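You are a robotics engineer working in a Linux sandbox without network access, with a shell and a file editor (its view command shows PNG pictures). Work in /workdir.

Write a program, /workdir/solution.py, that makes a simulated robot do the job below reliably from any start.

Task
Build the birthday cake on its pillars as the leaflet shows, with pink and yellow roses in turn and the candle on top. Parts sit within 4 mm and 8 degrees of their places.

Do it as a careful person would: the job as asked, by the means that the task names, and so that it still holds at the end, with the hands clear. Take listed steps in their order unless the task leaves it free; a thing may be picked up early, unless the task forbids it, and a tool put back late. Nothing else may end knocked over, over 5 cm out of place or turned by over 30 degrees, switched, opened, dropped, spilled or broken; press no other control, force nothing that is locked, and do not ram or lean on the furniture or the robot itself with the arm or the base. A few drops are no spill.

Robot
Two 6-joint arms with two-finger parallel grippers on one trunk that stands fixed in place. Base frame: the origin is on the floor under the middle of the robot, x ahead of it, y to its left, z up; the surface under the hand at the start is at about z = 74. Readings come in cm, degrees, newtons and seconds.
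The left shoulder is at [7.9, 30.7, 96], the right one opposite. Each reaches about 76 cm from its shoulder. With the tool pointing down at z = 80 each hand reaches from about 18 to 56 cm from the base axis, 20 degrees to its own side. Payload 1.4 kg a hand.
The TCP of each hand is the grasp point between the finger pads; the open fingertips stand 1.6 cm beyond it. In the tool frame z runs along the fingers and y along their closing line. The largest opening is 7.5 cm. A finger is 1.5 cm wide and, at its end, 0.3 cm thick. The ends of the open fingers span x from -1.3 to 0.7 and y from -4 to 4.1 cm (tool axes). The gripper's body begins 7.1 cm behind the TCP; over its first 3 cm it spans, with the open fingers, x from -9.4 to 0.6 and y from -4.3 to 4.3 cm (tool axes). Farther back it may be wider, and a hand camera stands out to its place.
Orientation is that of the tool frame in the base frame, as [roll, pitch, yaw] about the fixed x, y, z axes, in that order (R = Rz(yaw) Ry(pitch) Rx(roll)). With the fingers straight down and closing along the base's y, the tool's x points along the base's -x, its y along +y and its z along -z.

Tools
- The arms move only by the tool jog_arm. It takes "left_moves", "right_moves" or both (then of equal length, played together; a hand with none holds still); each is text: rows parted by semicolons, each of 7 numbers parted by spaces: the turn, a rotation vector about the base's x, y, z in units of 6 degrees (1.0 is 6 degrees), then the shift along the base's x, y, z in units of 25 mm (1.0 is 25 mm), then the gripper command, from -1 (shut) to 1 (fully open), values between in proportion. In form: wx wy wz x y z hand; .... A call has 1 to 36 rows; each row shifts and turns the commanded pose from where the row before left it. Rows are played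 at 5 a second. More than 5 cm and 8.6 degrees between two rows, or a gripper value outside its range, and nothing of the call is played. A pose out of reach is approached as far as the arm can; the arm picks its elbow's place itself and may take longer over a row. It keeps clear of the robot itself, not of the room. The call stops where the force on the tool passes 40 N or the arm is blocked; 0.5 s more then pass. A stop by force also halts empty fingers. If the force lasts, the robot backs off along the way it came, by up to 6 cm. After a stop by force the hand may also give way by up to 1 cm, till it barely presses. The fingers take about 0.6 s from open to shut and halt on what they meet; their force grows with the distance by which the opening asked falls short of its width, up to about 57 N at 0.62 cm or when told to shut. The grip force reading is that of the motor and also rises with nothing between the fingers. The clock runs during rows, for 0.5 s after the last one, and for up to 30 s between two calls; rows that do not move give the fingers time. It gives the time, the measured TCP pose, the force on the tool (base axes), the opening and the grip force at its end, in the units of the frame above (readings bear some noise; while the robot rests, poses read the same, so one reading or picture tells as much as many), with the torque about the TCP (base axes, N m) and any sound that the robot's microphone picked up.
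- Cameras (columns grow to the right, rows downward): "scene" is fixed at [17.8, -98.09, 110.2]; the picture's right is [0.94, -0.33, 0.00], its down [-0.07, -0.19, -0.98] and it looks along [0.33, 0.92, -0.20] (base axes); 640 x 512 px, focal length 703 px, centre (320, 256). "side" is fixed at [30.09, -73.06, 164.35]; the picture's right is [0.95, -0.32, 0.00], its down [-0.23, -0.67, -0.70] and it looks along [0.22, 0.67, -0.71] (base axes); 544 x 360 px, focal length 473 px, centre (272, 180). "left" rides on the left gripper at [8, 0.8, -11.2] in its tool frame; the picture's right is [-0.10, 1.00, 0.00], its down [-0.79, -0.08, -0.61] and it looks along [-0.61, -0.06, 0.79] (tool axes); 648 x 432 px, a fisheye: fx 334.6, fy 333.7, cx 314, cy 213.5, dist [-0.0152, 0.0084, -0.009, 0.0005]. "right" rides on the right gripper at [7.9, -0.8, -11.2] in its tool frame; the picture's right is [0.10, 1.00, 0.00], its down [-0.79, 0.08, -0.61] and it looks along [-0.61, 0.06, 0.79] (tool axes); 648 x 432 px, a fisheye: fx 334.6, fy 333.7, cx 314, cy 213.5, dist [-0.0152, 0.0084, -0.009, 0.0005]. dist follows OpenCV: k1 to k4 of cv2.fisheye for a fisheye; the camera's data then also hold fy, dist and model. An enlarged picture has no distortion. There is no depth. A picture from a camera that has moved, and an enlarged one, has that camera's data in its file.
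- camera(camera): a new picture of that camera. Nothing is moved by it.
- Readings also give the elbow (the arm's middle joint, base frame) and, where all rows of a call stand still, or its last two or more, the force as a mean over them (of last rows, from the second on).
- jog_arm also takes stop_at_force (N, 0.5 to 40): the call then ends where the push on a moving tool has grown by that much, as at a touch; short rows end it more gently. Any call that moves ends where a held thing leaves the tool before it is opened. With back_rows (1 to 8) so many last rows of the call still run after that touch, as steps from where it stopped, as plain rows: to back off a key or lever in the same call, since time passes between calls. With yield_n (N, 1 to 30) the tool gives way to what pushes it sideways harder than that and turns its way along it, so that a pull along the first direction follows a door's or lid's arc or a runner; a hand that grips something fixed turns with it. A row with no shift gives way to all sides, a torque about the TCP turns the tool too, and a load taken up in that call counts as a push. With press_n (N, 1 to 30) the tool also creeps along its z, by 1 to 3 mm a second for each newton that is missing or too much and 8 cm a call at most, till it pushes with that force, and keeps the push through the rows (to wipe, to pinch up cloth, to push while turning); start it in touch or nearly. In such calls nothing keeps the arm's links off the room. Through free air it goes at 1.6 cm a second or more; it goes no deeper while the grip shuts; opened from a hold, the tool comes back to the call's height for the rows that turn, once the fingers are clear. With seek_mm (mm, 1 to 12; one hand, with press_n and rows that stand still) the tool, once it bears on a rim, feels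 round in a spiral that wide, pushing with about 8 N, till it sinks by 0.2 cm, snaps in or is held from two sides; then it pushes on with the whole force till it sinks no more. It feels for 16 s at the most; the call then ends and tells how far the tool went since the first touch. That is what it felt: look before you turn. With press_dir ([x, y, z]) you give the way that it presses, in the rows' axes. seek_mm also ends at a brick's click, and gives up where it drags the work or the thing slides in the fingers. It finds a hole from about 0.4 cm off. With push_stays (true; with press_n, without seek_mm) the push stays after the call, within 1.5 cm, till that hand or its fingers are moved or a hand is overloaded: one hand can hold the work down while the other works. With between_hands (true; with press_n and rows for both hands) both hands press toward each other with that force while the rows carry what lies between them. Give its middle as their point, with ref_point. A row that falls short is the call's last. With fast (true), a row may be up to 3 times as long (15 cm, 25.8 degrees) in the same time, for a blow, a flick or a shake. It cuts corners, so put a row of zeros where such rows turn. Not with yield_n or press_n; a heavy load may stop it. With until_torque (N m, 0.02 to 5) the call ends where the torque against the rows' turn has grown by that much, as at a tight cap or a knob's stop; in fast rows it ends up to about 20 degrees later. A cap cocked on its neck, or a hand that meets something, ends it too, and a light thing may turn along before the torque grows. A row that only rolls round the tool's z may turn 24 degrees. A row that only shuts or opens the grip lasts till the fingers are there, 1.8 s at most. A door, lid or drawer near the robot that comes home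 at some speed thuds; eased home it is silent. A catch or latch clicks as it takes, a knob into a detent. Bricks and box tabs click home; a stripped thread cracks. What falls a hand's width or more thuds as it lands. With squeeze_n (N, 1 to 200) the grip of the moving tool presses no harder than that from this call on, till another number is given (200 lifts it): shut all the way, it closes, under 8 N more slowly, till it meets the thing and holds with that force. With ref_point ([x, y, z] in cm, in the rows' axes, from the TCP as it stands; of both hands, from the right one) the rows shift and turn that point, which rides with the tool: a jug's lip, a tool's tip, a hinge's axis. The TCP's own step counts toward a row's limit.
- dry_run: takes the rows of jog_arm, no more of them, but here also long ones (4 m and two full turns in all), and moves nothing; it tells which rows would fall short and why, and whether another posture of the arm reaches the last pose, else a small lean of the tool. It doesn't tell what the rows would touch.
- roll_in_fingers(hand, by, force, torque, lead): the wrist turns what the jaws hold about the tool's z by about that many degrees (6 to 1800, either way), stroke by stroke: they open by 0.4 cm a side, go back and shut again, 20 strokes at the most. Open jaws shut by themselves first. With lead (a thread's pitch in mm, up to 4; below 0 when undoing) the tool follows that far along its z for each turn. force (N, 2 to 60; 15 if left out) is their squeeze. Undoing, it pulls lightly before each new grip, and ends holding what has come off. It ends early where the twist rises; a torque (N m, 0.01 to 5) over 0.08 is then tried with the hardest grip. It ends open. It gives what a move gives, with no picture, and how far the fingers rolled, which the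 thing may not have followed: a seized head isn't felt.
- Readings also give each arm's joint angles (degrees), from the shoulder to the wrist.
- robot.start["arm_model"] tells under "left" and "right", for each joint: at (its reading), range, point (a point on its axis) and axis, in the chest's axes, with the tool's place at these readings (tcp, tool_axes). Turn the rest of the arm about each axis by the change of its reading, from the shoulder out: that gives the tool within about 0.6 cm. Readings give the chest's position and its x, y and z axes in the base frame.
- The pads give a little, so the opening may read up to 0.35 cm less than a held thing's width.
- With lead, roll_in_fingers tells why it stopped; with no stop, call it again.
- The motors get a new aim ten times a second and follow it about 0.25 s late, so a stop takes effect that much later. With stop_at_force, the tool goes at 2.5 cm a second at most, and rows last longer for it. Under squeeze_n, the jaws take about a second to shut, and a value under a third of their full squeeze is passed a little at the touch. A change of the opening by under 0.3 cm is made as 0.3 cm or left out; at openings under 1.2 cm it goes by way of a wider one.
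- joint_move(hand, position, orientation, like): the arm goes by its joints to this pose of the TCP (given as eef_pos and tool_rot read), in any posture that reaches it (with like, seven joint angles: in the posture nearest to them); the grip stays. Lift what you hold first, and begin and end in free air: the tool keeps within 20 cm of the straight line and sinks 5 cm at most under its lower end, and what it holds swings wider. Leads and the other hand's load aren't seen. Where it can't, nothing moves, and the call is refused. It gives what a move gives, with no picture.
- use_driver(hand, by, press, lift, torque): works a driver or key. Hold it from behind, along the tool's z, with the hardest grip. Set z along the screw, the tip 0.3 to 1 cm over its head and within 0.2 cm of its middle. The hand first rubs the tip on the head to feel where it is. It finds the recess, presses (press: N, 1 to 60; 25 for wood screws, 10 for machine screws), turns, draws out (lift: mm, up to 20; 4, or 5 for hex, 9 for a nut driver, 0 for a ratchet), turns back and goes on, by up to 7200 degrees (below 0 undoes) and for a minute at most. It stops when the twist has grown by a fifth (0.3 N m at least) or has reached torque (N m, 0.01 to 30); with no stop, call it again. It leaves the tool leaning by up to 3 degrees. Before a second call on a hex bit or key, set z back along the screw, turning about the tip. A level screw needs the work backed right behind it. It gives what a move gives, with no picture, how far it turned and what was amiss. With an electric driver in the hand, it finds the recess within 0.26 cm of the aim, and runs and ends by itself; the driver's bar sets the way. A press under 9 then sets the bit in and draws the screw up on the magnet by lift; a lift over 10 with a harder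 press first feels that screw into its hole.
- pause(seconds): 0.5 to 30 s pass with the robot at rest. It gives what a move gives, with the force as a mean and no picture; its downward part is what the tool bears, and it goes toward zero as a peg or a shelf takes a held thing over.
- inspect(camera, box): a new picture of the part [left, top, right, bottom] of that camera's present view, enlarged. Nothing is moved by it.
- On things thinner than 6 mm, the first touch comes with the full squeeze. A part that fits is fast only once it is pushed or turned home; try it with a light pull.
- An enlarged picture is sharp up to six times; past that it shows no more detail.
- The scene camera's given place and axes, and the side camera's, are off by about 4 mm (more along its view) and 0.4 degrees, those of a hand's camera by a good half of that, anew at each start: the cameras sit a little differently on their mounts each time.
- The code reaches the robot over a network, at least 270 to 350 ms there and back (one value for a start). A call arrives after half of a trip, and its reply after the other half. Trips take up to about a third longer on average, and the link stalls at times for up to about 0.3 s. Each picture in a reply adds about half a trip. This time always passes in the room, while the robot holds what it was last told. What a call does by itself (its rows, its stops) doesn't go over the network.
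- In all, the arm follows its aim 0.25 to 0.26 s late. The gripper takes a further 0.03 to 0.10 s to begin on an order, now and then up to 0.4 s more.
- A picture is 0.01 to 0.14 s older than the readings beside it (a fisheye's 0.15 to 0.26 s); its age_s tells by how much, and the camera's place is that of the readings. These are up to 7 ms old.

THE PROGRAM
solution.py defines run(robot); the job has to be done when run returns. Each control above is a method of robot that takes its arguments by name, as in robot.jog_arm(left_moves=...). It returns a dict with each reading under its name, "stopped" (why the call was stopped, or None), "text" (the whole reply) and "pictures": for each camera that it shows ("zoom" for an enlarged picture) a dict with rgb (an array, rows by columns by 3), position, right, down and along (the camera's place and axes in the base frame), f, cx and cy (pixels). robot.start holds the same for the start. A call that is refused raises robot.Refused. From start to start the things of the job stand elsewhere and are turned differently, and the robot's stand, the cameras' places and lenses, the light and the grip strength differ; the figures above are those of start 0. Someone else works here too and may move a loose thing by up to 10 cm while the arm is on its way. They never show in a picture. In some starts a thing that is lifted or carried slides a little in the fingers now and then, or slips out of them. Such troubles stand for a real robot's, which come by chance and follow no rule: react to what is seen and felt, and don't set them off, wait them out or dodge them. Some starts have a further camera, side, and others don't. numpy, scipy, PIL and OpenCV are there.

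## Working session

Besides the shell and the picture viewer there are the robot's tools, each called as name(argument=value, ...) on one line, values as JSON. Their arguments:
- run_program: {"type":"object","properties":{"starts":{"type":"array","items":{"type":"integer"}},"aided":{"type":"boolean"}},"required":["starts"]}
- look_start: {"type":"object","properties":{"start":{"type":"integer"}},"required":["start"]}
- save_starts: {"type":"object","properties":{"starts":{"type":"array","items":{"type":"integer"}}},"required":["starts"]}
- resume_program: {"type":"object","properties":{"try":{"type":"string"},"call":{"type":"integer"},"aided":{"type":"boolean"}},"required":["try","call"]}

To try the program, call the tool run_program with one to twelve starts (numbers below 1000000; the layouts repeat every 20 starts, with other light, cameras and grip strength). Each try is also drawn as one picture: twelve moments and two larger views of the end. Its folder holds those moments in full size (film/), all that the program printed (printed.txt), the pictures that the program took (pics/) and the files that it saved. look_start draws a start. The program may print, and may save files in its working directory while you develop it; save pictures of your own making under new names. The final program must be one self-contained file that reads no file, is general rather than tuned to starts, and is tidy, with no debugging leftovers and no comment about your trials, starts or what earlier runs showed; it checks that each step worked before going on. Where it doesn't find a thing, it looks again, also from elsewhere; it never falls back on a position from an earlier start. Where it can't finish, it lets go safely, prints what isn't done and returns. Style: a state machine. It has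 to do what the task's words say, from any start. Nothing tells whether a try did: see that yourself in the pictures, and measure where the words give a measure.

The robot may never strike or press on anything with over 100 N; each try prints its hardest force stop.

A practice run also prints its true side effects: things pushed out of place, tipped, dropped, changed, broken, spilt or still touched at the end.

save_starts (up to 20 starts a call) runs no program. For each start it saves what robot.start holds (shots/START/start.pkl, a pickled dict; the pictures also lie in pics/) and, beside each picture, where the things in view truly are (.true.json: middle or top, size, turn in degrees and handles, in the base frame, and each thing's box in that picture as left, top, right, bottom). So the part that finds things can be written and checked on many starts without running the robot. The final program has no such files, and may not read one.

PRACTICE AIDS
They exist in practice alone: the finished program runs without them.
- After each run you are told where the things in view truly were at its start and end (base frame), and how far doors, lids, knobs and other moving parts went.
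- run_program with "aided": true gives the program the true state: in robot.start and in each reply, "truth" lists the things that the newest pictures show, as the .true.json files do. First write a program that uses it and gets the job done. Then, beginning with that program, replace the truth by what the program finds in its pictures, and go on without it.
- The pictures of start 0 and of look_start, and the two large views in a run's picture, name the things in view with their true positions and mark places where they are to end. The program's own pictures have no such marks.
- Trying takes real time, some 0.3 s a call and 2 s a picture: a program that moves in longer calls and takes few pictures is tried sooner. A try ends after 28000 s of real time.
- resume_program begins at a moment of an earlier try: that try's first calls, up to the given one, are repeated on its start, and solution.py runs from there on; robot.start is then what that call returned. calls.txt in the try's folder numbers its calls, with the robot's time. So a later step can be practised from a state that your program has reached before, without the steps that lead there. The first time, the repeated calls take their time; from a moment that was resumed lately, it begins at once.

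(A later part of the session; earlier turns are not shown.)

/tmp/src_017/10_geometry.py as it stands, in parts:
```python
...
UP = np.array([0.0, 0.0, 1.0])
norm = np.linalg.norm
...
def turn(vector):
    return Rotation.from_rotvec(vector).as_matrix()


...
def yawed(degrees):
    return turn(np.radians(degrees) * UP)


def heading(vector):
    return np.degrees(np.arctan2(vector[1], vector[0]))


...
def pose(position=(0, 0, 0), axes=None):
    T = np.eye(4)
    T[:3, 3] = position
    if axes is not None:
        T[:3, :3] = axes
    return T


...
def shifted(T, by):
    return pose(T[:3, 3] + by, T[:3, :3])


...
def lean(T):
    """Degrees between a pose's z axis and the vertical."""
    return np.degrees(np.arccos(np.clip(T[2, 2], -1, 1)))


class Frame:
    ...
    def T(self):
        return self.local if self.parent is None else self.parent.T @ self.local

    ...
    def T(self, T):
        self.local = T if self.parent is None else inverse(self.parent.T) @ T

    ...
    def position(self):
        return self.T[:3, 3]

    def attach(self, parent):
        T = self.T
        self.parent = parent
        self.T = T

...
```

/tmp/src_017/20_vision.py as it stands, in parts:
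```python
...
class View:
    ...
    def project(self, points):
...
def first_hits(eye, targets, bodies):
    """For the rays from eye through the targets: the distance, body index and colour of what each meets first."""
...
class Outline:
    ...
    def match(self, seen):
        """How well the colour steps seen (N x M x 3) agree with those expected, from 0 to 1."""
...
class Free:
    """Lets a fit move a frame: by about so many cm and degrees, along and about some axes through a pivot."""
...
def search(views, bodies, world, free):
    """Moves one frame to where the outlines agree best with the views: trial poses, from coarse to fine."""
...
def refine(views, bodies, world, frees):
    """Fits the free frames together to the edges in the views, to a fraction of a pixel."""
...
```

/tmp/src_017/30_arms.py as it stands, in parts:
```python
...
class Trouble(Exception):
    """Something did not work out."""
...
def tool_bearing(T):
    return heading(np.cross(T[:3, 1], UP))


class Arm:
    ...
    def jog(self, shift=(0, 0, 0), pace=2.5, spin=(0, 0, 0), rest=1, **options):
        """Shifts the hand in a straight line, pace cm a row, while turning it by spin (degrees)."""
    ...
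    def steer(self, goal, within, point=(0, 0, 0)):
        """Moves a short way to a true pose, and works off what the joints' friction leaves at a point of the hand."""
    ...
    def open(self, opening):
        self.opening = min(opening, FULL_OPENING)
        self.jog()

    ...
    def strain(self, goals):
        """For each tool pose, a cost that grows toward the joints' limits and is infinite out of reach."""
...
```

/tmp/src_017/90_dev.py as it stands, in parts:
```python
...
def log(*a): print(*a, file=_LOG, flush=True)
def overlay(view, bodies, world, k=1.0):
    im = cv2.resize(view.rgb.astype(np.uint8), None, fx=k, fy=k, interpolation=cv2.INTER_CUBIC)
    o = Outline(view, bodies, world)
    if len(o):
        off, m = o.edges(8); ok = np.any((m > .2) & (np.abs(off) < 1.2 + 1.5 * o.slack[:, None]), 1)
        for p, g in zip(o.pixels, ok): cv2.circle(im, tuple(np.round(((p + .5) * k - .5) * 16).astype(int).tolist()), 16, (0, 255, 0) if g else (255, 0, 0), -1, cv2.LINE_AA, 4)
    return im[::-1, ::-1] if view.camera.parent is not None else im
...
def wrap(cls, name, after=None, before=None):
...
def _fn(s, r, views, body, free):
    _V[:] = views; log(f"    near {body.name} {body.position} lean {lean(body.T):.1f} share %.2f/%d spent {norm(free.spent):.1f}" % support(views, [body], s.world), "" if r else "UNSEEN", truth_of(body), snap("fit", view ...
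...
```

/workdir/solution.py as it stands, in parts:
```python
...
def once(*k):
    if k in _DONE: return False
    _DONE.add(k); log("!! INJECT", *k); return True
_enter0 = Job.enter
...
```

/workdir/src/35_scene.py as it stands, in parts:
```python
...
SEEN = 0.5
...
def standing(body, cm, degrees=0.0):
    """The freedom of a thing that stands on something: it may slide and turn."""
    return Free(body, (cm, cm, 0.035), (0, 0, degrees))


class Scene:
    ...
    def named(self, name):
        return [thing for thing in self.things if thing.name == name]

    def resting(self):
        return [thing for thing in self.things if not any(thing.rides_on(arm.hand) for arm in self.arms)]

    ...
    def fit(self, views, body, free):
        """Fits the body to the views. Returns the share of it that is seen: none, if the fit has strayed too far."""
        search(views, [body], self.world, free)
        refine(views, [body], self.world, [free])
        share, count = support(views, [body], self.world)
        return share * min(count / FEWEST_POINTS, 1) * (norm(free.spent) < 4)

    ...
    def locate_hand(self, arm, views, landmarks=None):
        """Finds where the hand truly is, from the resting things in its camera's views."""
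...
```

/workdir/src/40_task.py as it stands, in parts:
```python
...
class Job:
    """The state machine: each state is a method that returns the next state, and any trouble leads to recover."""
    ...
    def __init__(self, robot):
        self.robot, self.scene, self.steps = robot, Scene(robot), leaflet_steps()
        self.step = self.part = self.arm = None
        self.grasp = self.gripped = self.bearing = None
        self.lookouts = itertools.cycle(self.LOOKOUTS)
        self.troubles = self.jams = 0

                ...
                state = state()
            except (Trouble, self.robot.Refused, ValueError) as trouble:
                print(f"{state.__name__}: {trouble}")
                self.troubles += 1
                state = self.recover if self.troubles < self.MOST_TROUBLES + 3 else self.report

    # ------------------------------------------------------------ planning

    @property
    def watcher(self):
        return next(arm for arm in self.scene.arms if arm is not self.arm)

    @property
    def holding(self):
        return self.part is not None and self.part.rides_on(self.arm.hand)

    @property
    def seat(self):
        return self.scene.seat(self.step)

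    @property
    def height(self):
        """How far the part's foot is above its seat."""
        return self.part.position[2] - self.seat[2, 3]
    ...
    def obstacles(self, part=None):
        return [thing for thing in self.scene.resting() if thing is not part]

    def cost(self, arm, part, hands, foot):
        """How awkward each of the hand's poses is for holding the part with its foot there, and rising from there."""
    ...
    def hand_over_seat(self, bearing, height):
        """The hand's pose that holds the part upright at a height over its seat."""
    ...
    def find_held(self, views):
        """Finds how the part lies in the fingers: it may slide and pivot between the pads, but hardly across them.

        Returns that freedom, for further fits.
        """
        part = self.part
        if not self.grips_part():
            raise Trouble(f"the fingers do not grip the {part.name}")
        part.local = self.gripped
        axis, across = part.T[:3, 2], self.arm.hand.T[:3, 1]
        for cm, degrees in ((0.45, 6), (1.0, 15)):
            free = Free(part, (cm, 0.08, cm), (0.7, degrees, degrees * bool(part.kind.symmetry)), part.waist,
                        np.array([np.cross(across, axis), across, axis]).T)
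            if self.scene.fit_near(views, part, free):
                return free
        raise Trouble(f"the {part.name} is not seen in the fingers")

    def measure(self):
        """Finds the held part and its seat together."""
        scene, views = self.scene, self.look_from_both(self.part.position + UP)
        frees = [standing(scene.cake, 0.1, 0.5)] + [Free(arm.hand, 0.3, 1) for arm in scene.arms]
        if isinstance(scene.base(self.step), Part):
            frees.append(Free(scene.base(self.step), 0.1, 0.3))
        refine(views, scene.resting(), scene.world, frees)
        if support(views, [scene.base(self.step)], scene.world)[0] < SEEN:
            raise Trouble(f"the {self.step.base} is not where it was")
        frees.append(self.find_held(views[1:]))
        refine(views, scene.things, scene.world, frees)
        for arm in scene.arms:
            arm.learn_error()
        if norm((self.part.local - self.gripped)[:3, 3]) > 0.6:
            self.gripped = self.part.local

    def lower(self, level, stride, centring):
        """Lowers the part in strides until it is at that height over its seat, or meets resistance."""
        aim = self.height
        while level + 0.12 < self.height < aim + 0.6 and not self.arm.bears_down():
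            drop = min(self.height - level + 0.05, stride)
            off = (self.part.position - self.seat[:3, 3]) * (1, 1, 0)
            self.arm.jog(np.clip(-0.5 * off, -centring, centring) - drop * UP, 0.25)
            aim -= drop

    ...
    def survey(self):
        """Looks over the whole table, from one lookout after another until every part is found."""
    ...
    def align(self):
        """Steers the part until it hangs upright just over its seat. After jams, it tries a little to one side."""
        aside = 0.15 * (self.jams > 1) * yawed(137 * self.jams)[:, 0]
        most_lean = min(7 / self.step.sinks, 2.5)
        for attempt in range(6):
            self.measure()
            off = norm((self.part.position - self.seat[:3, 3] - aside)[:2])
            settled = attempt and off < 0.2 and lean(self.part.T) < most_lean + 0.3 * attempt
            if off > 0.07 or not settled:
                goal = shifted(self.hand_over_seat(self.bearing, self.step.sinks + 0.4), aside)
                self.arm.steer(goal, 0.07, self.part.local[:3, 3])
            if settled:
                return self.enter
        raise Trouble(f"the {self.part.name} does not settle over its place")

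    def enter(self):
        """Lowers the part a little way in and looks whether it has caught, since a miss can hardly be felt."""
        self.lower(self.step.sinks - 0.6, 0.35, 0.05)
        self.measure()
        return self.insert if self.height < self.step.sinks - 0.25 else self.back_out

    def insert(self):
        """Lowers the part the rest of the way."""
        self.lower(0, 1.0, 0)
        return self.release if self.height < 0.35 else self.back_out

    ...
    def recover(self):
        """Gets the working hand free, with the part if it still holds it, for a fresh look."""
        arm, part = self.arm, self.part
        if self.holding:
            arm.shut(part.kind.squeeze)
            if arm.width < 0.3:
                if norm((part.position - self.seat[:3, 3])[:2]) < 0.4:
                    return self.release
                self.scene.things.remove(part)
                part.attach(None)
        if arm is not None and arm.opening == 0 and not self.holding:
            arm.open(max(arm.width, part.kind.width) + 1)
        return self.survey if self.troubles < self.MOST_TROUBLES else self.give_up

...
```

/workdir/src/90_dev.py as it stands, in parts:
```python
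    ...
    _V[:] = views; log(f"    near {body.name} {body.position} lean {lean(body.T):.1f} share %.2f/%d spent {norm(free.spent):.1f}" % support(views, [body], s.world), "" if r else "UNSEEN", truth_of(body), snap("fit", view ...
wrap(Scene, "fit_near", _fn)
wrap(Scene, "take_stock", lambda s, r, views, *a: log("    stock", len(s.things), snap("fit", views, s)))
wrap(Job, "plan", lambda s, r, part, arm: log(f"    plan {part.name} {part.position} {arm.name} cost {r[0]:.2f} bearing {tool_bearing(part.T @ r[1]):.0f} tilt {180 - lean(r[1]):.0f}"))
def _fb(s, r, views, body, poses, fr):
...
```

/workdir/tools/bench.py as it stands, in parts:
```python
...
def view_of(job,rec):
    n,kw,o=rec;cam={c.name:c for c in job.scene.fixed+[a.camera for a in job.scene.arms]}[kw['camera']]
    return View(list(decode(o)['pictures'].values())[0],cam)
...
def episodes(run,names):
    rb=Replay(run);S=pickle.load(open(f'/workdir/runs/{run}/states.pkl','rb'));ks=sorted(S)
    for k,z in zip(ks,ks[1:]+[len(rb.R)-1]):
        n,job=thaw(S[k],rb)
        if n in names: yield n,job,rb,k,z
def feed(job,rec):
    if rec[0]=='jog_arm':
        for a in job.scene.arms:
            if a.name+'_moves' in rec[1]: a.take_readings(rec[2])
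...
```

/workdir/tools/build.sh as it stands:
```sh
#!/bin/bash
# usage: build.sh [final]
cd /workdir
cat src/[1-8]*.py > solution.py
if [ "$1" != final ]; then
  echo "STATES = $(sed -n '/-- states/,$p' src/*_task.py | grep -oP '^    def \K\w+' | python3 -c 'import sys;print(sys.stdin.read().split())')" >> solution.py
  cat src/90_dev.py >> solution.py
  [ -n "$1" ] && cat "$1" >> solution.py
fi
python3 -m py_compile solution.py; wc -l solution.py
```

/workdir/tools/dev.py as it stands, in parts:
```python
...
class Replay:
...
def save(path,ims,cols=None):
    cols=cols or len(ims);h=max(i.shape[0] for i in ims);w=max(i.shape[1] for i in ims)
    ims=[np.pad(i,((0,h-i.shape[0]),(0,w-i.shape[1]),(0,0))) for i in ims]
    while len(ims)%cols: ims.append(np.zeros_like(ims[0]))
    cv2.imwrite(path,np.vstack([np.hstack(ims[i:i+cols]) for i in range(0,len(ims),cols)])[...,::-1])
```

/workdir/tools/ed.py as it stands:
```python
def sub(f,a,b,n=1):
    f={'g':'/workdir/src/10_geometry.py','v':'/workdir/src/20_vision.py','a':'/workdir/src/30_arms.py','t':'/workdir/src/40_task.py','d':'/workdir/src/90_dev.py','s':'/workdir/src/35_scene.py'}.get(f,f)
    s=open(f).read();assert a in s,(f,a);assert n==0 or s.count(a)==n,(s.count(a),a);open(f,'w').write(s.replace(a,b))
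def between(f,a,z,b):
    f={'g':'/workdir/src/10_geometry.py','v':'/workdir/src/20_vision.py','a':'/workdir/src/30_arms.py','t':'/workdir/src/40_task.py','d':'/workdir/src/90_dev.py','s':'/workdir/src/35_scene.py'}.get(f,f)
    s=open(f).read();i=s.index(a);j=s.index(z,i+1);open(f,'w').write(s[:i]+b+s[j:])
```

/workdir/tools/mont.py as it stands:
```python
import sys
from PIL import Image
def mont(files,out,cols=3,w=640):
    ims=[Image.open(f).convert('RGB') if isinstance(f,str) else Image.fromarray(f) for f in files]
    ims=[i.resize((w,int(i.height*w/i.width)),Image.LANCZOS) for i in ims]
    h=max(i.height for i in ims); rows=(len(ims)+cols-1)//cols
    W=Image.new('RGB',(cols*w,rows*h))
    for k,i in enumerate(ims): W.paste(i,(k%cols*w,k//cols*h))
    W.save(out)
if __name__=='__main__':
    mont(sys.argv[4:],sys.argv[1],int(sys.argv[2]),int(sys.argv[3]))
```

```bash
cd /workdir && cat > tools/enters.py <<'EOF'
import re,glob,sys,collections,numpy as np
np.set_printoptions(suppress=True,linewidth=200,precision=2)
S={'pillar':6,'rose':1.6,'plate':.8,'tier':2.7,'candle':1.4}
num=lambda s:np.array(s.split(),float)
rows=[]
for f in sorted(g for p in sys.argv[1:] for g in glob.glob(f'/workdir/runs/{p}*')):
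    st=None;inj=False;cur=None
    for l in open(f+'/log.txt'):
        if 'INJECT miss' in l: inj=True
        m=re.match(r'([A-Z_]+) t=\S+ call=(\S+) cpu=\S+ ?([a-z ]*)(\[.*\])? ?(\w+)? ?(?:bearing (\S+) tilt (\S+))?',l)
        if m:
            if st=='ENTER' and cur and 'depth' in cur: cur['next']=m[1];rows.append(cur)
            st=m[1]
            if st=='ENTER': cur=dict(run=f[14:],call=m[2],kind=m[3].split()[-1],foot=m[4],arm=m[5],b=float(m[6]),t=float(m[7]),inj=inj,miss=0,F=0);inj=False
        if st!='ENTER':continue
        m=re.search(r'miss \[(.*?)\] F \[(.*?)\]',l)
        if m: cur['miss']+=num(m[1])[2];cur['F']=num(m[2])[2]
        m=re.match(r'\s+near .*share ([\d.]+)/(\d+)',l)
        if m: cur['share']=float(m[1])
        m=re.match(r'\s+measure off \[(.*?)\] lean ([\d.]+).*\[\'(.*?)/(\d+)\', \'(.*?)/(\d+)\'\](?:.*tilt (\d+))?',l)
        if m: v=num(m[1]);cur.update(off=np.hypot(*v[:2]),depth=S[cur['kind']]-v[2],lean=float(m[2]),n0=int(m[4]),n1=int(m[6]),tt=m[7])
G=collections.defaultdict(list)
for r in rows:
    if r['inj'] or r['next']!='INSERT' or r['depth']<.4: print(r['run'],r['call'],r['kind'],r['foot'],'INJ' if r['inj'] else '   ',r['next'],'depth %(depth).2f off %(off).2f lean %(lean).1f true %(tt)s share %(share).2f n %(n0)d/%(n1)d miss %(miss).2f F %(F).1f'%r)
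    else: G[r['kind'],r['foot'].replace('-0. ',' 0. '),r['run'][:3]>'013'].append([r[k] for k in 'b t depth off share n0 n1 miss F'.split()])
for k,v in sorted(G.items()):
    v=np.array(v);print(*k,len(v),'b %.0f..%.0f t %.0f'%(v[:,0].min(),v[:,0].max(),v[:,1].mean()),'depth>=%.2f off<=%.2f share>=%.2f n0 %d n1 %d miss<=%.2f F<=%.1f'%(v[:,2].min(),v[:,3].max(),v[:,4].min(),np.median(v[:,5]),np.median(v[:,6]),v[:,7].max(),v[:,8].max()))
EOF
python3 tools/enters.py 013 017 018
```

```text
013_start102 206 rose [ 5.5  3.1 -1.6]     INSERT depth 0.37 off 0.09 lean 0.2 true 0 share 0.94 n 0/33 miss 0.28 F 1.0
013_start6 88 pillar [ 2.4 -2.4 -6. ]     INSERT depth 0.37 off 0.03 lean 0.2 true 0 share 0.84 n 113/73 miss 0.01 F -0.6
013_start6 416 rose [ 0.   6.3 -1.6]     BACK_OUT depth 0.21 off 0.10 lean 9.0 true 9 share 0.95 n 60/31 miss 0.47 F 1.3
017_start108 47 pillar [ 2.4  2.4 -6. ] INJ INSERT depth 0.66 off 0.07 lean 1.2 true 1 share 0.82 n 125/71 miss -0.04 F 1.4
017_start108 300 rose [ 5.5  3.1 -1.6] INJ BACK_OUT depth 0.01 off 0.53 lean 13.3 true 9 share 0.91 n 2/41 miss 0.50 F 3.0
017_start108 326 rose [ 5.5  3.1 -1.6]     BACK_OUT depth -0.37 off 0.44 lean 1.0 true 2 share 0.92 n 0/20 miss 0.74 F 1.7
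017_start108 501 rose [ 5.5 -3.2 -1.6] INJ BACK_OUT depth 0.07 off 0.46 lean 6.7 true 7 share 0.93 n 0/44 miss 0.60 F 1.5
017_start109 45 pillar [ 2.4  2.4 -6. ] INJ BACK_OUT depth -0.14 off 0.41 lean 6.5 true 5 share 0.77 n 139/82 miss 0.76 F 4.2
017_start109 305 rose [ 5.5  3.1 -1.6] INJ BACK_OUT depth 0.00 off 0.48 lean 5.7 true 9 share 0.85 n 3/30 miss 0.42 F 4.3
017_start109 453 rose [ 5.5 -3.2 -1.6] INJ INSERT depth 0.71 off 0.07 lean 3.2 true 3 share 0.87 n 0/30 miss 0.25 F 0.5
017_start110 48 pillar [ 2.4  2.4 -6. ] INJ BACK_OUT depth -0.13 off 1.76 lean 13.2 true 11 share 0.83 n 149/98 miss 0.62 F 2.4
017_start110 333 rose [ 5.5  3.1 -1.6] INJ INSERT depth 0.56 off 0.07 lean 0.7 true 2 share 0.98 n 10/31 miss 0.54 F -0.2
017_start110 449 rose [ 5.5 -3.2 -1.6] INJ INSERT depth 0.55 off 0.08 lean 5.0 true 6 share 0.92 n 13/39 miss 0.30 F 0.2
017_start110 627 plate [0.  0.  4.5] INJ BACK_OUT depth -0.51 off 0.67 lean 0.3 true 0 share 0.97 n 174/124 miss 0.59 F 4.1
017_start110 732 tier [0.  0.  0.4] INJ INSERT depth 1.10 off 0.04 lean 10.0 true 11 share 0.98 n 84/83 miss 0.07 F 0.7
017_start110 847 candle [0.  0.  3.1] INJ INSERT depth 0.66 off 0.07 lean 0.4 true 0 share 0.96 n 62/40 miss 0.26 F 0.8
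018_start108 45 pillar [ 2.4  2.4 -6. ] INJ INSERT depth 0.78 off 0.07 lean 4.6 true 5 share 0.88 n 116/79 miss 0.13 F -0.1
018_start108 262 rose [ 5.5  3.1 -1.6] INJ INSERT depth 0.64 off 0.02 lean 1.9 true 1 share 0.98 n 12/32 miss 0.48 F 0.1
018_start108 377 rose [ 5.5 -3.2 -1.6] INJ INSERT depth 0.44 off 0.08 lean 1.1 true 1 share 0.94 n 18/33 miss 0.50 F 0.7
018_start108 515 plate [0.  0.  4.5] INJ INSERT depth 0.61 off 0.23 lean 0.4 true 0 share 0.92 n 160/107 miss 0.27 F -0.2
018_start108 561 tier [0.  0.  0.4] INJ INSERT depth 0.75 off 0.09 lean 0.3 true 1 share 0.99 n 92/87 miss 0.01 F -0.5
018_start108 617 candle [0.  0.  3.1] INJ BACK_OUT depth -0.01 off 0.56 lean 1.0 true 1 share 0.90 n 71/53 miss 0.25 F 4.1
018_start109 43 pillar [ 2.4  2.4 -6. ] INJ INSERT depth 0.27 off 0.12 lean 4.5 true 5 share 0.84 n 129/73 miss 0.67 F 0.5
018_start109 266 rose [ 5.5  3.1 -1.6] INJ INSERT depth 0.49 off 0.06 lean 1.9 true 1 share 0.96 n 0/23 miss 0.40 F 0.5
018_start109 397 rose [ 5.5 -3.2 -1.6] INJ INSERT depth 0.55 off 0.10 lean 0.4 true 2 share 0.95 n 28/33 miss 0.29 F 0.6
018_start109 565 plate [0.  0.  4.5] INJ INSERT depth 0.69 off 0.18 lean 0.2 true 0 share 0.92 n 159/106 miss 0.17 F 0.0
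018_start109 622 tier [0.  0.  0.4] INJ INSERT depth 0.57 off 0.09 lean 0.5 true 1 share 1.00 n 92/89 miss -0.10 F -0.4
018_start109 683 candle [0.  0.  3.1] INJ INSERT depth 0.78 off 0.08 lean 0.2 true 0 share 0.90 n 60/45 miss 0.04 F 0.5
018_start111 49 pillar [ 2.4  2.4 -6. ] INJ BACK_OUT depth -0.01 off 0.54 lean 2.8 true 2 share 0.95 n 135/81 miss 0.64 F 1.6
018_start111 279 rose [ 5.5  3.1 -1.6] INJ INSERT depth 0.39 off 0.08 lean 2.4 true 2 share 0.92 n 13/37 miss 0.55 F 0.9
018_start111 417 rose [ 5.5 -3.2 -1.6] INJ INSERT depth 0.26 off 0.13 lean 0.3 true 14 share 0.54 n 11/39 miss 0.67 F 2.9
018_start111 491 rose [ 5.5 -3.2 -1.6]     BACK_OUT depth -0.50 off 0.50 lean 3.1 true 2 share 0.88 n 13/36 miss 0.61 F 3.2
candle [0.  0.  3.1] False 8 b 30..33 t 43 depth>=0.49 off<=0.09 share>=0.90 n0 64 n1 44 miss<=0.16 F<=1.0
candle [0.  0.  3.1] True 1 b 19..19 t 45 depth>=0.66 off<=0.07 share>=0.92 n0 63 n1 44 miss<=-0.04 F<=0.1
pillar [ 2.4  2.4 -6. ] False 8 b -31..-29 t 43 depth>=0.45 off<=0.09 share>=0.90 n0 114 n1 75 miss<=0.20 F<=1.7
pillar [ 2.4  2.4 -6. ] True 9 b -30..-6 t 47 depth>=0.40 off<=0.06 share>=0.74 n0 126 n1 72 miss<=0.27 F<=1.2
pillar [ 2.4 -2.4 -6. ] False 7 b 19..36 t 44 depth>=0.42 off<=0.09 share>=0.85 n0 117 n1 71 miss<=0.21 F<=0.3
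pillar [ 2.4 -2.4 -6. ] True 6 b 10..15 t 46 depth>=0.47 off<=0.07 share>=0.77 n0 114 n1 70 miss<=0.29 F<=1.2
pillar [-2.4  2.4 -6. ] False 8 b -24..-16 t 38 depth>=0.42 off<=0.07 share>=0.88 n0 110 n1 67 miss<=0.22 F<=1.4
pillar [-2.4  2.4 -6. ] True 6 b -15..-10 t 37 depth>=0.49 off<=0.08 share>=0.91 n0 79 n1 69 miss<=0.14 F<=0.6
pillar [-2.4 -2.4 -6. ] False 8 b 14..19 t 38 depth>=0.42 off<=0.08 share>=0.90 n0 95 n1 88 miss<=0.23 F<=1.4
pillar [-2.4 -2.4 -6. ] True 6 b 5..15 t 38 depth>=0.46 off<=0.09 share>=0.85 n0 80 n1 88 miss<=0.17 F<=0.2
plate [0.  0.  4.5] False 8 b -35..-29 t 36 depth>=0.50 off<=0.08 share>=0.93 n0 160 n1 111 miss<=0.21 F<=0.5
plate [0.  0.  4.5] True 2 b -35..-30 t 35 depth>=0.48 off<=0.10 share>=0.96 n0 164 n1 112 miss<=0.13 F<=0.5
rose [ 0.   6.3 -1.6] False 8 b -52..-46 t 35 depth>=0.50 off<=0.09 share>=0.91 n0 52 n1 31 miss<=0.22 F<=0.7
rose [ 0.   6.3 -1.6] True 3 b -45..-44 t 35 depth>=0.47 off<=0.07 share>=0.91 n0 51 n1 34 miss<=0.23 F<=0.6
rose [ 0.  -6.3 -1.6] False 8 b 41..44 t 35 depth>=0.53 off<=0.14 share>=0.86 n0 52 n1 31 miss<=0.28 F<=1.1
rose [ 0.  -6.3 -1.6] True 6 b 34..40 t 35 depth>=0.41 off<=0.11 share>=0.86 n0 51 n1 29 miss<=0.21 F<=0.6
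rose [ 5.5  3.1 -1.6] False 7 b -82..9 t 44 depth>=0.45 off<=0.08 share>=0.82 n0 0 n1 24 miss<=0.34 F<=0.8
rose [ 5.5  3.1 -1.6] True 2 b -66..5 t 58 depth>=0.68 off<=0.13 share>=0.85 n0 30 n1 20 miss<=0.06 F<=1.2
rose [ 5.5 -3.2 -1.6] False 8 b -8..-4 t 42 depth>=0.46 off<=0.07 share>=0.85 n0 1 n1 32 miss<=0.24 F<=0.4
rose [ 5.5 -3.2 -1.6] True 3 b -6..-5 t 48 depth>=0.55 off<=0.50 share>=0.55 n0 5 n1 32 miss<=0.39 F<=1.1
rose [-5.5  3.1 -1.6] False 8 b -15..-12 t 35 depth>=0.52 off<=0.07 share>=0.91 n0 52 n1 37 miss<=0.23 F<=1.0
rose [-5.5  3.1 -1.6] True 6 b -15..-15 t 34 depth>=0.46 off<=0.07 share>=0.93 n0 50 n1 35 miss<=0.19 F<=1.7
rose [-5.5 -3.2 -1.6] False 8 b 12..15 t 35 depth>=0.51 off<=0.10 share>=0.90 n0 51 n1 37 miss<=0.18 F<=1.4
rose [-5.5 -3.2 -1.6] True 4 b -5..15 t 35 depth>=0.55 off<=0.10 share>=0.88 n0 49 n1 34 miss<=0.09 F<=0.6
tier [0.  0.  0.4] False 8 b 12..35 t 37 depth>=0.46 off<=0.19 share>=0.85 n0 91 n1 86 miss<=0.15 F<=0.3
tier [0.  0.  0.4] True 2 b -20..20 t 42 depth>=0.52 off<=0.05 share>=1.00 n0 95 n1 87 miss<=0.22 F<=-0.4
```

```bash
cd /workdir && cat tools/dev.py | head -50; cat > /tmp/t1.py <<'EOF'
exec(open('/workdir/tools/bench.py').read())
np.set_printoptions(suppress=True,linewidth=220,precision=2)
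for n,job,rb,k,z in episodes('018_start111',['enter','carry']):
    if n=='carry' and job.step.foot[0]>5 and k<400:
        square = tool_bearing(job.arm.hand.T) + heading(job.seat[:3, 0]) - heading(job.part.T[:3, 0])
        B=np.arange(-90,91,10.)
        hands=np.array([job.hand_over_seat(b,0) for b in B])
        print(job.step.name,job.arm.name,'square',square);print(' b    ',B)
        print(' cost ',job.cost(job.arm,job.part,hands,job.seat[:3,3]));print(' strain',job.arm.strain(hands))
        eyes=(hands@job.arm.camera.local)[:,:3,3];t=job.seat[:3,3]+(job.step.sinks+.5)*UP
        print(' hidden',(first_hits(t,eyes,job.obstacles(job.part))[0]<norm(eyes-t,axis=1))*1)
    if n=='enter' and k==417:
        recs=rb.R[k+1:z+1]
        for r in recs: feed(job,r)
        views=[view_of(job,r) for r in recs if r[0]!='jog_arm'];scene=job.scene
        scene.locate_hand(job.arm,views[:2]);scene.locate_hand(job.watcher,views[2:])
        frees = [standing(scene.cake, 0.1, 0.5)] + [Free(arm.hand, 0.3, 1) for arm in scene.arms]
        refine(views, scene.resting(), scene.world, frees)
        part=job.part
        for cm,deg in ((.45,6),(.45,10),(1,15)):
            part.local=job.gripped
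            axis, across = part.T[:3, 2], job.arm.hand.T[:3, 1]
            free = Free(part, (cm, 0.08, cm), (0.7, deg, 0), part.waist, np.array([np.cross(across, axis), across, axis]).T)
            s=scene.fit(views[1:],part,free)
            print(cm,deg,'share',s,'off',part.position-job.seat[:3,3],'lean',lean(part.T))
EOF
python3 /tmp/t1.py; python3 - <<'EOF'
import re,glob,collections,numpy as np
D=collections.defaultdict(list)
for f in sorted(g for p in ('013','017','018') for g in glob.glob(f'/workdir/runs/{p}*')):
    st=None
    for l in open(f+'/log.txt'):
        m=re.match(r'([A-Z_]+) t=',l)
        if m: st=m[1]
        m=re.match(r'\s+near (.+?) \[.*share ([\d.]+)/(\d+)',l)
        if m and st=='ALIGN': last=float(m[2])
        if m and st=='ENTER': D[m[1].split()[-1]].append(float(m[2])-last)
for k,v in D.items(): print(k,len(v),np.round(sorted(v)[:8],2))
EOF
```

```text
import sys,glob,pickle,time,json
sys.path.insert(0,'/workdir/tools')
for f in sorted(glob.glob('/workdir/src/[1-8]*.py')): exec(compile(open(f).read(),f,'exec'))
from mont import mont
np.set_printoptions(suppress=True,linewidth=200,precision=2)
def overlay(view,bodies,world,k=1.5,flip=False):
    im=cv2.resize(view.rgb.astype(np.uint8),None,fx=k,fy=k,interpolation=cv2.INTER_CUBIC)
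    o=Outline(view,bodies,world)
    if len(o):
        off,m=o.edges(8);ok=np.any((m>.2)&(np.abs(off)<1.2+1.5*o.slack[:,None]),1)
        for p,g in zip(o.pixels,ok): cv2.circle(im,tuple(np.round(((p+.5)*k-.5)*16).astype(int).tolist()),20,(0,255,0) if g else (255,0,0),-1,cv2.LINE_AA,4)
    return im[::-1,::-1] if flip else im
def picT(c): return pose(c['position'],Rotation.from_matrix(np.array([c['right'],c['down'],c['along']]).T).as_matrix())
def true_world():
    B=Body('board',board_solids(),pose((55.3,0,74.8)));C=Body('cake',cake_solids(),pose((53.3,0,82)))
    ps=pillar_solids();rs={c:rose_solids(c) for c in('rose','yellow')}
    W=[B,C]+[Body('pillar',ps,pose(carried(B.T,s)-3*UP)) for s in PILLAR_SLOTS]+[Body('rose',rs[c],pose(carried(B.T,s)-1.6*UP)) for s,c in zip(ROSE_SLOTS,['rose','yellow']*3)]
    return W+[Body('plate',plate_solids(),pose((55.3,22,76))),Body('tier',tier_solids(),pose((55.3,-19,74.8))),Body('candle',candle_solids(),pose((55.3,-29,75.4)))]
def replies(run):
    f=open(f'/workdir/runs/{run}/replies.pkl','rb');R=[]
    try:
        while 1:R.append(pickle.load(f))
    except (EOFError,pickle.UnpicklingError):pass
    return R
def decode(o):
    o=dict(o);o['pictures']={k:dict(v,rgb=cv2.imdecode(v['rgb'],1)) for k,v in o.get('pictures',{}).items()};return o
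class Replay:
    class Refused(Exception):pass
    def __init__(s,run): s.R=replies(run);s.i=0;s.start=decode(s.R[0][2])
    def __getattr__(s,name):
        def f(**kw):
            s.i+=1;assert s.R[s.i][0]==name,(s.i,name,s.R[s.i][0]);return decode(s.R[s.i][2])
        return f
def save(path,ims,cols=None):
    cols=cols or len(ims);h=max(i.shape[0] for i in ims);w=max(i.shape[1] for i in ims)
    ims=[np.pad(i,((0,h-i.shape[0]),(0,w-i.shape[1]),(0,0))) for i in ims]
    while len(ims)%cols: ims.append(np.zeros_like(ims[0]))
    cv2.imwrite(path,np.vstack([np.hstack(ims[i:i+cols]) for i in range(0,len(ims),cols)])[...,::-1])
pillar 65 [-0.11 -0.09 -0.09 -0.09 -0.08 -0.06 -0.06 -0.06]
rose 87 [-0.39 -0.28 -0.16 -0.1  -0.08 -0.08 -0.07 -0.06]
plate 13 [-0.04 -0.03 -0.03 -0.03 -0.02 -0.01 -0.01 -0.01]
tier 13 [-0.02 -0.02 -0.01  0.    0.    0.    0.    0.  ]
candle 12 [-0.06 -0.02 -0.01 -0.01  0.03  0.03  0.03  0.03]Traceback (most recent call last):
  File "/tmp/t1.py", line 3, in <module>
    for n,job,rb,k,z in episodes('018_start111',['enter','carry']):
                        ~~~~~~~~^^^^^^^^^^^^^^^^^^^^^^^^^^^^^^^^^^
  File "<string>", line 37, in episodes
FileNotFoundError: [Errno 2] No such file or directory: '/workdir/runs/018_start111/states.pkl'
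```

```bash
cd /workdir && cat > /tmp/t1.py <<'EOF'
exec(open('/workdir/tools/bench.py').read())
np.set_printoptions(suppress=True,linewidth=220,precision=1)
for n,job,rb,k,z in episodes('013_start101',['carry']):
    if job.step.foot[0]>5:
        square = tool_bearing(job.arm.hand.T) + heading(job.seat[:3, 0]) - heading(job.part.T[:3, 0])
        B=np.arange(-90,91,10.)
        hands=np.array([job.hand_over_seat(b,0) for b in B])
        print(job.step.name,job.arm.name,'square',square,'tilt',180-lean(hands[0]));print(' b     ',*['%5.0f'%v for v in B])
        print(' cost  ',*['%5.1f'%v for v in job.cost(job.arm,job.part,hands,job.seat[:3,3])]);print(' strain',*['%5.1f'%v for v in job.arm.strain(hands)])
        eyes=(hands@job.arm.camera.local)[:,:3,3];t=job.seat[:3,3]+(job.step.sinks+.5)*UP
        print(' hidden',*['%5d'%v for v in (first_hits(t,eyes,job.obstacles(job.part))[0]<norm(eyes-t,axis=1))])
EOF
python3 /tmp/t1.py
cat > /tmp/t2.py <<'EOF'
exec(open('/workdir/tools/bench.py').read())
rb=Replay('018_start111');job=Job(rb);job.survey();scene=job.scene
for st in job.steps[:7]:
    p=[p for p in scene.named(st.name) if p.parent is None][0];p.T=scene.seat(st);p.attach(scene.cake);st.part=p
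job.step=job.steps[7];job.arm=scene.arms[1]
job.part=part=min(scene.named('yellow rose'),key=lambda p:abs(p.position[1]+16))
def upto(k):
    for r in rb.R[1:k+1]: feed(job,r)
    return [view_of(job,r) for r in rb.R[k-2:k+1]]
for a,s,t in zip(scene.arms,([0.13,0.03,-0.12],[0.32,-0.72,-0.78]),([-0.7,-0.18,-0.89],[0.31,1.92,2.86])): a.shift_error=np.array(s);a.turn_error=turn(np.radians(t))
def prep(k):
    views=upto(k)
    scene.locate_hand(job.arm,views[:2]);scene.locate_hand(job.watcher,views[2:])
    frees = [standing(scene.cake, 0.1, 0.5)] + [Free(arm.hand, 0.3, 1) for arm in scene.arms]
    refine(views, scene.resting(), scene.world, frees);return views
upto(408);part.T=pose((59.09,-3.45,82.19));part.attach(job.arm.hand);job.gripped=part.local
v=prep(408);job.find_held(v[1:]);print(part.position-job.seat[:3,3]);job.gripped=part.local
views=prep(425);ims=[]
for cm,deg in ((.45,6),(.45,10),(1,15)):
    part.local=job.gripped
    axis, across = part.T[:3, 2], job.arm.hand.T[:3, 1]
    free = Free(part, (cm, 0.08, cm), (0.7, deg, 0), part.waist, np.array([np.cross(across, axis), across, axis]).T)
    s=scene.fit(views[1:],part,free)
    print(cm,deg,'share',s,'off',part.position-job.seat[:3,3],'lean',lean(part.T))
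    c=(views[2].project(part.position+1.5*UP)*3).astype(int)
    ims.append(overlay(views[2],scene.things,scene.world,3)[c[1]-230:c[1]+230,c[0]-230:c[0]+230][::-1,::-1])
save('/tmp/m.png',ims)
EOF
python3 /tmp/t2.py
```

```text
pink rose left square -14.343818530887516 tilt 43.17739981058199
 b        -90   -80   -70   -60   -50   -40   -30   -20   -10     0    10    20    30    40    50    60    70    80    90
 cost     inf   inf   3.1   4.5   6.8   8.8   8.7   8.5   5.6   1.6   1.7   inf   inf   inf   inf   inf   inf   inf   inf
 strain   inf   0.4   0.1   0.0   0.0   0.0   0.0   0.0   0.0   0.0   0.1   0.2   inf   inf   inf   inf   inf   inf   inf
 hidden     0     0     0     0     0     0     0     0     0     0     1     1     1     1     0     1     1     0     0
yellow rose right square 19.043053117206863 tilt 43.27151376954117
 b        -90   -80   -70   -60   -50   -40   -30   -20   -10     0    10    20    30    40    50    60    70    80    90
 cost     inf   inf   inf   inf   inf   inf   inf   inf   1.8   1.7   5.8   8.7   8.7   9.1   6.5   4.4   3.1   inf   inf
 strain   inf   inf   inf   inf   inf   inf   inf   0.3   0.1   0.0   0.0   0.0   0.0   0.0   0.0   0.0   0.1   0.4   inf
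 hidden     0     0     1     1     0     1     1     1     1     0     0     0     0     0     0     0     0     0     0
[ 0.13 -0.13  1.95]
0.45 6 share 0.52 off [ 0.12 -0.02  1.37] lean 0.781718789680195
0.45 10 share 0.6382978723404256 off [-0.9   0.06  1.59] lean 21.123750577352908
1 15 share 0.423728813559322 off [ 2.63 -0.29  2.25] lean 41.455288953234366<string>:21: DeprecationWarning: Pickle, copy, and deepcopy support will be removed from itertools in Python 3.14.
```

View /tmp/m.png

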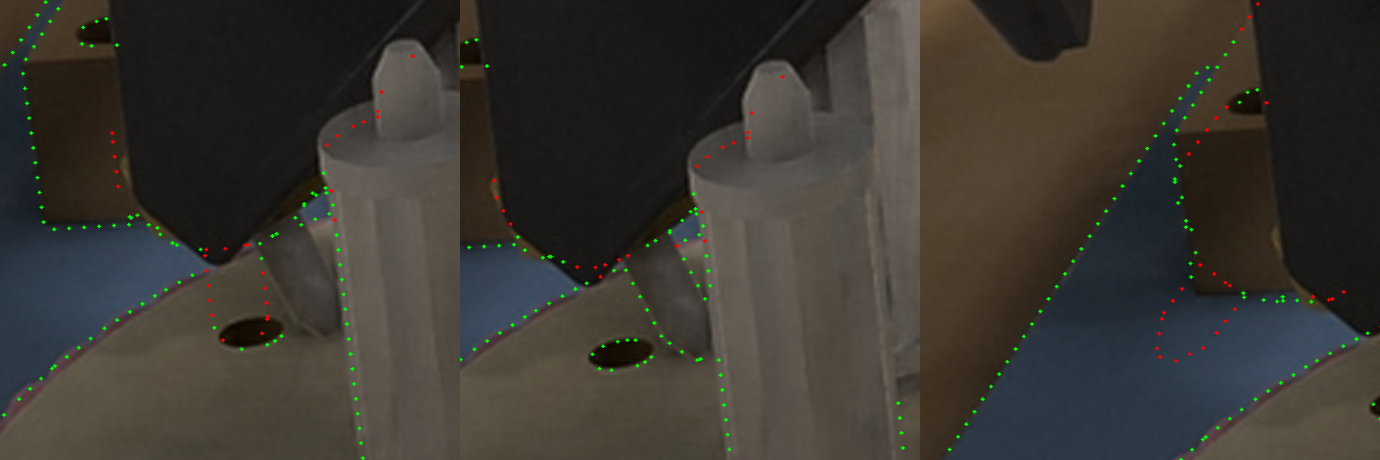

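```bash
cd /workdir && python3 - <<'EOF'
exec(open('tools/ed.py').read())
between('t','        part.local = self.gripped\n        axis, across','    def measure(self):','''        part.local, results = self.gripped, []
        axis, across = part.T[:3, 2], self.arm.hand.T[:3, 1]
        for cm, degrees in ((0.45, 6), (0.45, 11), (1.0, 15)):
            free = Free(part, (cm, 0.08, cm), (0.7, degrees, degrees * bool(part.kind.symmetry)), part.waist,
                        np.array([np.cross(across, axis), across, axis]).T)
            results.append((self.scene.fit(views, part, free), part.local, free))
            part.local = self.gripped
            if results[-1][0] > 0.7:
                break
        self.share, local, free = max(results, key=lambda result: result[0])
        if self.share < SEEN:
            raise Trouble(f"the {part.name} is not seen in the fingers")
        part.local = local
        return free

''')
sub('t','''        Returns that freedom, for further fits.
''','''        Notes the share of it that is seen, and returns that freedom for further fits.
''')
sub('t','self.grasp = self.gripped = self.bearing = None','self.grasp = self.gripped = self.bearing = self.share = None')
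between('t','        self.lower(self.step.sinks - 0.6, 0.35, 0.05)','    def insert(self):','''        share_before = self.share
        self.lower(self.step.sinks - 0.6, 0.35, 0.05)
        self.measure()
        caught = self.height < self.step.sinks - 0.3 and norm(self.offset) < 0.3
        # A fit that has suddenly worsened may hide that the part has pivoted on the rim.
        return self.insert if caught and self.share > share_before - 0.2 else self.back_out

''')
sub('t','''    @property
    def seated(self):
''','''    @property
    def offset(self):
        """The level way from the seat to the part's foot."""
        return (self.part.position - self.seat[:3, 3]) * (1, 1, 0)

    @property
    def seated(self):
''')
sub('t','''            off = (self.part.position - self.seat[:3, 3]) * (1, 1, 0)
            self.arm.jog(np.clip(-0.5 * off, -centring''','''            self.arm.jog(np.clip(-0.5 * self.offset, -centring''')
sub('t','off = norm((self.part.position - self.seat[:3, 3] - aside)[:2])','off = norm(self.offset - aside)')
sub('t','if norm((part.position - self.seat[:3, 3])[:2]) < 0.4:','if norm(self.offset) < 0.4:')
sub('d','''wrap(Scene, "fit_near", _fn)
''','''wrap(Scene, "fit_near", _fn)
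wrap(Job, "find_held", lambda s, free, views: _fn(s.scene, True, views, s.part, free))
''')
EOF
for f in runs/0*/log.txt; do awk -v f=$f '/^[A-Z_]+ t=/{s=$1" "$5" "$6} /TROUBLE.*(held thing left|not where it was|do not grip|missed)/{if(!inj)print f, s, substr($0,1,70)} {inj=/INJECT/?3:(inj>0?inj-1:0)}' $f; done | cut -c6-150
grep -n -B8 -A25 "held thing left" runs/018_start109/log.txt | cut -c1-170 | head -60
```

```text
006_start1/log.txt GRIP pink rose !! TROUBLE the fingers missed the pink rose
009_start10/log.txt APPROACH top tier !! TROUBLE the top tier is not where it was
009_start6/log.txt GRIP top tier !! TROUBLE the fingers missed the top tier
010_start0/log.txt GRIP pillar [-2.4 !! TROUBLE the fingers missed the pillar
010_start16/log.txt APPROACH top tier !! TROUBLE the top tier is not where it was
010_start17/log.txt CARRY top tier !! TROUBLE the right arm stopped: stopped in row 5 (right hand): the h
010_start18/log.txt CARRY top tier !! TROUBLE the right arm stopped: stopped in row 5 (right hand): the h
010_start19/log.txt APPROACH pillar [-2.4 !! TROUBLE the pillar is not where it was
012_start19/log.txt SURVEY pink rose !! TROUBLE the left arm stopped: stopped in row 6 (left hand): the hel
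012_start3/log.txt APPROACH top tier !! TROUBLE the top tier is not where it was
012_start3/log.txt CARRY top tier !! TROUBLE the right arm stopped: stopped in row 4 (right hand): the h
012_start6/log.txt GRIP pink rose !! TROUBLE the fingers missed the pink rose
012_start6/log.txt APPROACH pink rose !! TROUBLE the pink rose is not where it was
012_start6/log.txt GIVE_UP pink rose !! TROUBLE the left arm stopped: stopped in row 16 (left hand): the he
014_start0/log.txt APPROACH candle [0 !! TROUBLE the top tier is not where it was
015_start105/log.txt APPROACH top tier !! TROUBLE the top tier is not where it was
015_start105/log.txt APPROACH top tier !! TROUBLE the right arm stopped: stopped in row 4 (right hand): the h
015_start17/log.txt APPROACH top tier !! TROUBLE the right arm stopped: stopped in row 3 (right hand): the h
017_start108/log.txt APPROACH yellow rose !! TROUBLE the yellow rose is not where it was
017_start108/log.txt ALIGN yellow rose !! TROUBLE the cake is not where it was
017_start109/log.txt APPROACH yellow rose !! TROUBLE the yellow rose is not where it was
017_start109/log.txt SURVEY yellow rose !! TROUBLE the right arm stopped: stopped in row 4 (right hand): the h
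017_start109/log.txt GIVE_UP yellow rose !! TROUBLE the left arm stopped: stopped in row 4 (left hand): the hel
018_start109/log.txt CARRY plate [0. !! TROUBLE the left arm stopped: stopped in row 6 (left hand): the hel
774-      jog#523 l hand [55.48 22.42 78.39] miss [-0.03  0.19 -0.09] F [ 0.3 -1.   0.6] w 3.63
775-      jog#524 l hand [55.55 22.24 78.43] miss [ 0.05 -0.07 -0.02] F [-0.9  0.4 -0.2] w 3.63
776-GRIP t=795.0 call=524 cpu=133 plate [0.  0.  4.5] left bearing -20 tilt 40
777-      jog#525 l hand [55.57 22.24 78.42] miss [ 0.02  0.   -0.01] F [-0.3  0.5  0.4] w 1.16
778-      jog#526 l hand [55.57 22.24 78.42] miss [0. 0. 0.] F [-0.3 -1.   1.7] w 1.16
779-      jog#527 l hand [55.47 22.2  79.72] miss [-0.1  -0.04 -0.3 ] F [ 0.7  0.2 -1.1] w 1.16
780-    near plate [55.62 22.16 77.33] lean 0.2 share 0.98/260 spent 0.2  est-true [0.42 0.06 0.08] tilt 0 yaw -90.0 o088
781-CARRY t=800.3 call=528 cpu=134 plate [0.  0.  4.5] left bearing -20 tilt 40
782:      !! text ['stopped in row 6 (left hand): the held thing left the tool; the commanded pose is now the measured one']
783:!! TROUBLE the left arm stopped: stopped in row 6 (left hand): the held thing left the tool; the commanded pose is now the measured one
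784-      jog#529 l hand [55.47 22.3  90.41] miss [0.   0.1  0.19] F [ 0.3  0.8 -0.7] w 0.0
785-RECOVER t=803.3 call=529 cpu=134 plate [0.  0.  4.5] left bearing -20 tilt 40
786-      jog#530 l hand [55.46 22.3  90.32] miss [-0.01  0.   -0.09] F [ 0.8 -1.1 -0.2] w 0.0
787-      jog#531 l hand [55.44 22.3  90.33] miss [-0.02  0.    0.01] F [-0.2  0.7 -0.5] w 2.21
788-SURVEY t=806.1 call=531 cpu=134 plate [0.  0.  4.5] left bearing -20 tilt 40
789-      jog#532 l hand [ 30.13  25.99 100.85] miss [ 0.13 -0.01 -0.15] F [ 0.5 -0.2  0.4] w 2.21
790-      jog#533 r hand [ 30.   -26.02 101.  ] miss [ 0.   -0.02  0.  ] F [0.2 0.1 0.3] w 7.49
791-    hand l err [ 0.05  0.34 -0.09] [-1.41  0.53  0.28] sup 0.91 520
792-    hand r err [-0.04 -0.01 -0.22] [ 1.23  0.93 -2.46] sup 0.91 539
793-    near cake [53.56  0.08 81.98] lean 0.0 share 0.88/130 spent 0.3  est-true [ 0.26  0.08 -0.02] tilt 0 yaw -90.0 o089
794-      try plate [55.67 22.23 75.99] yaw 0.0 share 0.91
795-      try plate [61.72 29.79 74.76] yaw 0.0 share 0.23
796-      try plate [55.69 22.23 75.98] yaw 0.0 share 0.90
797-      try plate [ 59.34 -30.84  75.97] yaw 0.0 share 0.33
798-      try plate [62.82 26.63 75.97] yaw 0.0 share 0.07
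799-      try plate [64.9  28.42 74.76] yaw 0.0 share 0.19
800-    best plate [55.67 22.23 75.99] yaw 0.0 lean 0.0 share 0.91 est-true [0.47 0.13 0.04] tilt 0 yaw -85.0
801-      try plate [55.6  22.21 76.05] yaw 4.6 share 0.96
802-      try plate [55.57 22.21 76.05] yaw 36.6 share 0.78
803-      try plate [55.58 22.22 76.04] yaw -45.8 share 0.77
804-    best plate [55.6  22.21 76.05] yaw 4.6 lean 0.3 share 0.96 est-true [0.39 0.11 0.1 ] tilt 0 yaw -85.0
805-    stock 15 o090
806-CHOOSE t=813.6 call=539 cpu=137 plate [0.  0.  4.5] left bearing 0 tilt 34
807-    plan plate [55.67 22.23 75.99] left cost 0.83 bearing -25 tilt 35
808-APPROACH t=813.6 call=539 cpu=138 plate [0.  0.  4.5] left bearing 0 tilt 34
```

```bash
cd /workdir && cat > /tmp/x_miss.py <<'EOF'

_DONE = set()
def once(*k):
    if k in _DONE: return False
    _DONE.add(k); log("!! INJECT", *k); return True
_enter0 = Job.enter
def enter(self):
    if once("miss", self.steps.index(self.step)):
        a = np.random.default_rng(len(_DONE) + int(self.scene.board.position[0] * 1000)).uniform(0, 360)
        self.arm.steer(shifted(self.arm.hand.T, 0.42 * yawed(a)[:, 0]), 0.07)
        self.arm.shift_error = self.arm.shift_error - 0.42 * yawed(a)[:, 0]; self.arm.jog()
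    return _enter0(self)
Job.enter = enter
EOF
tools/build.sh /tmp/x_miss.py
```

```text
1503 solution.py
```

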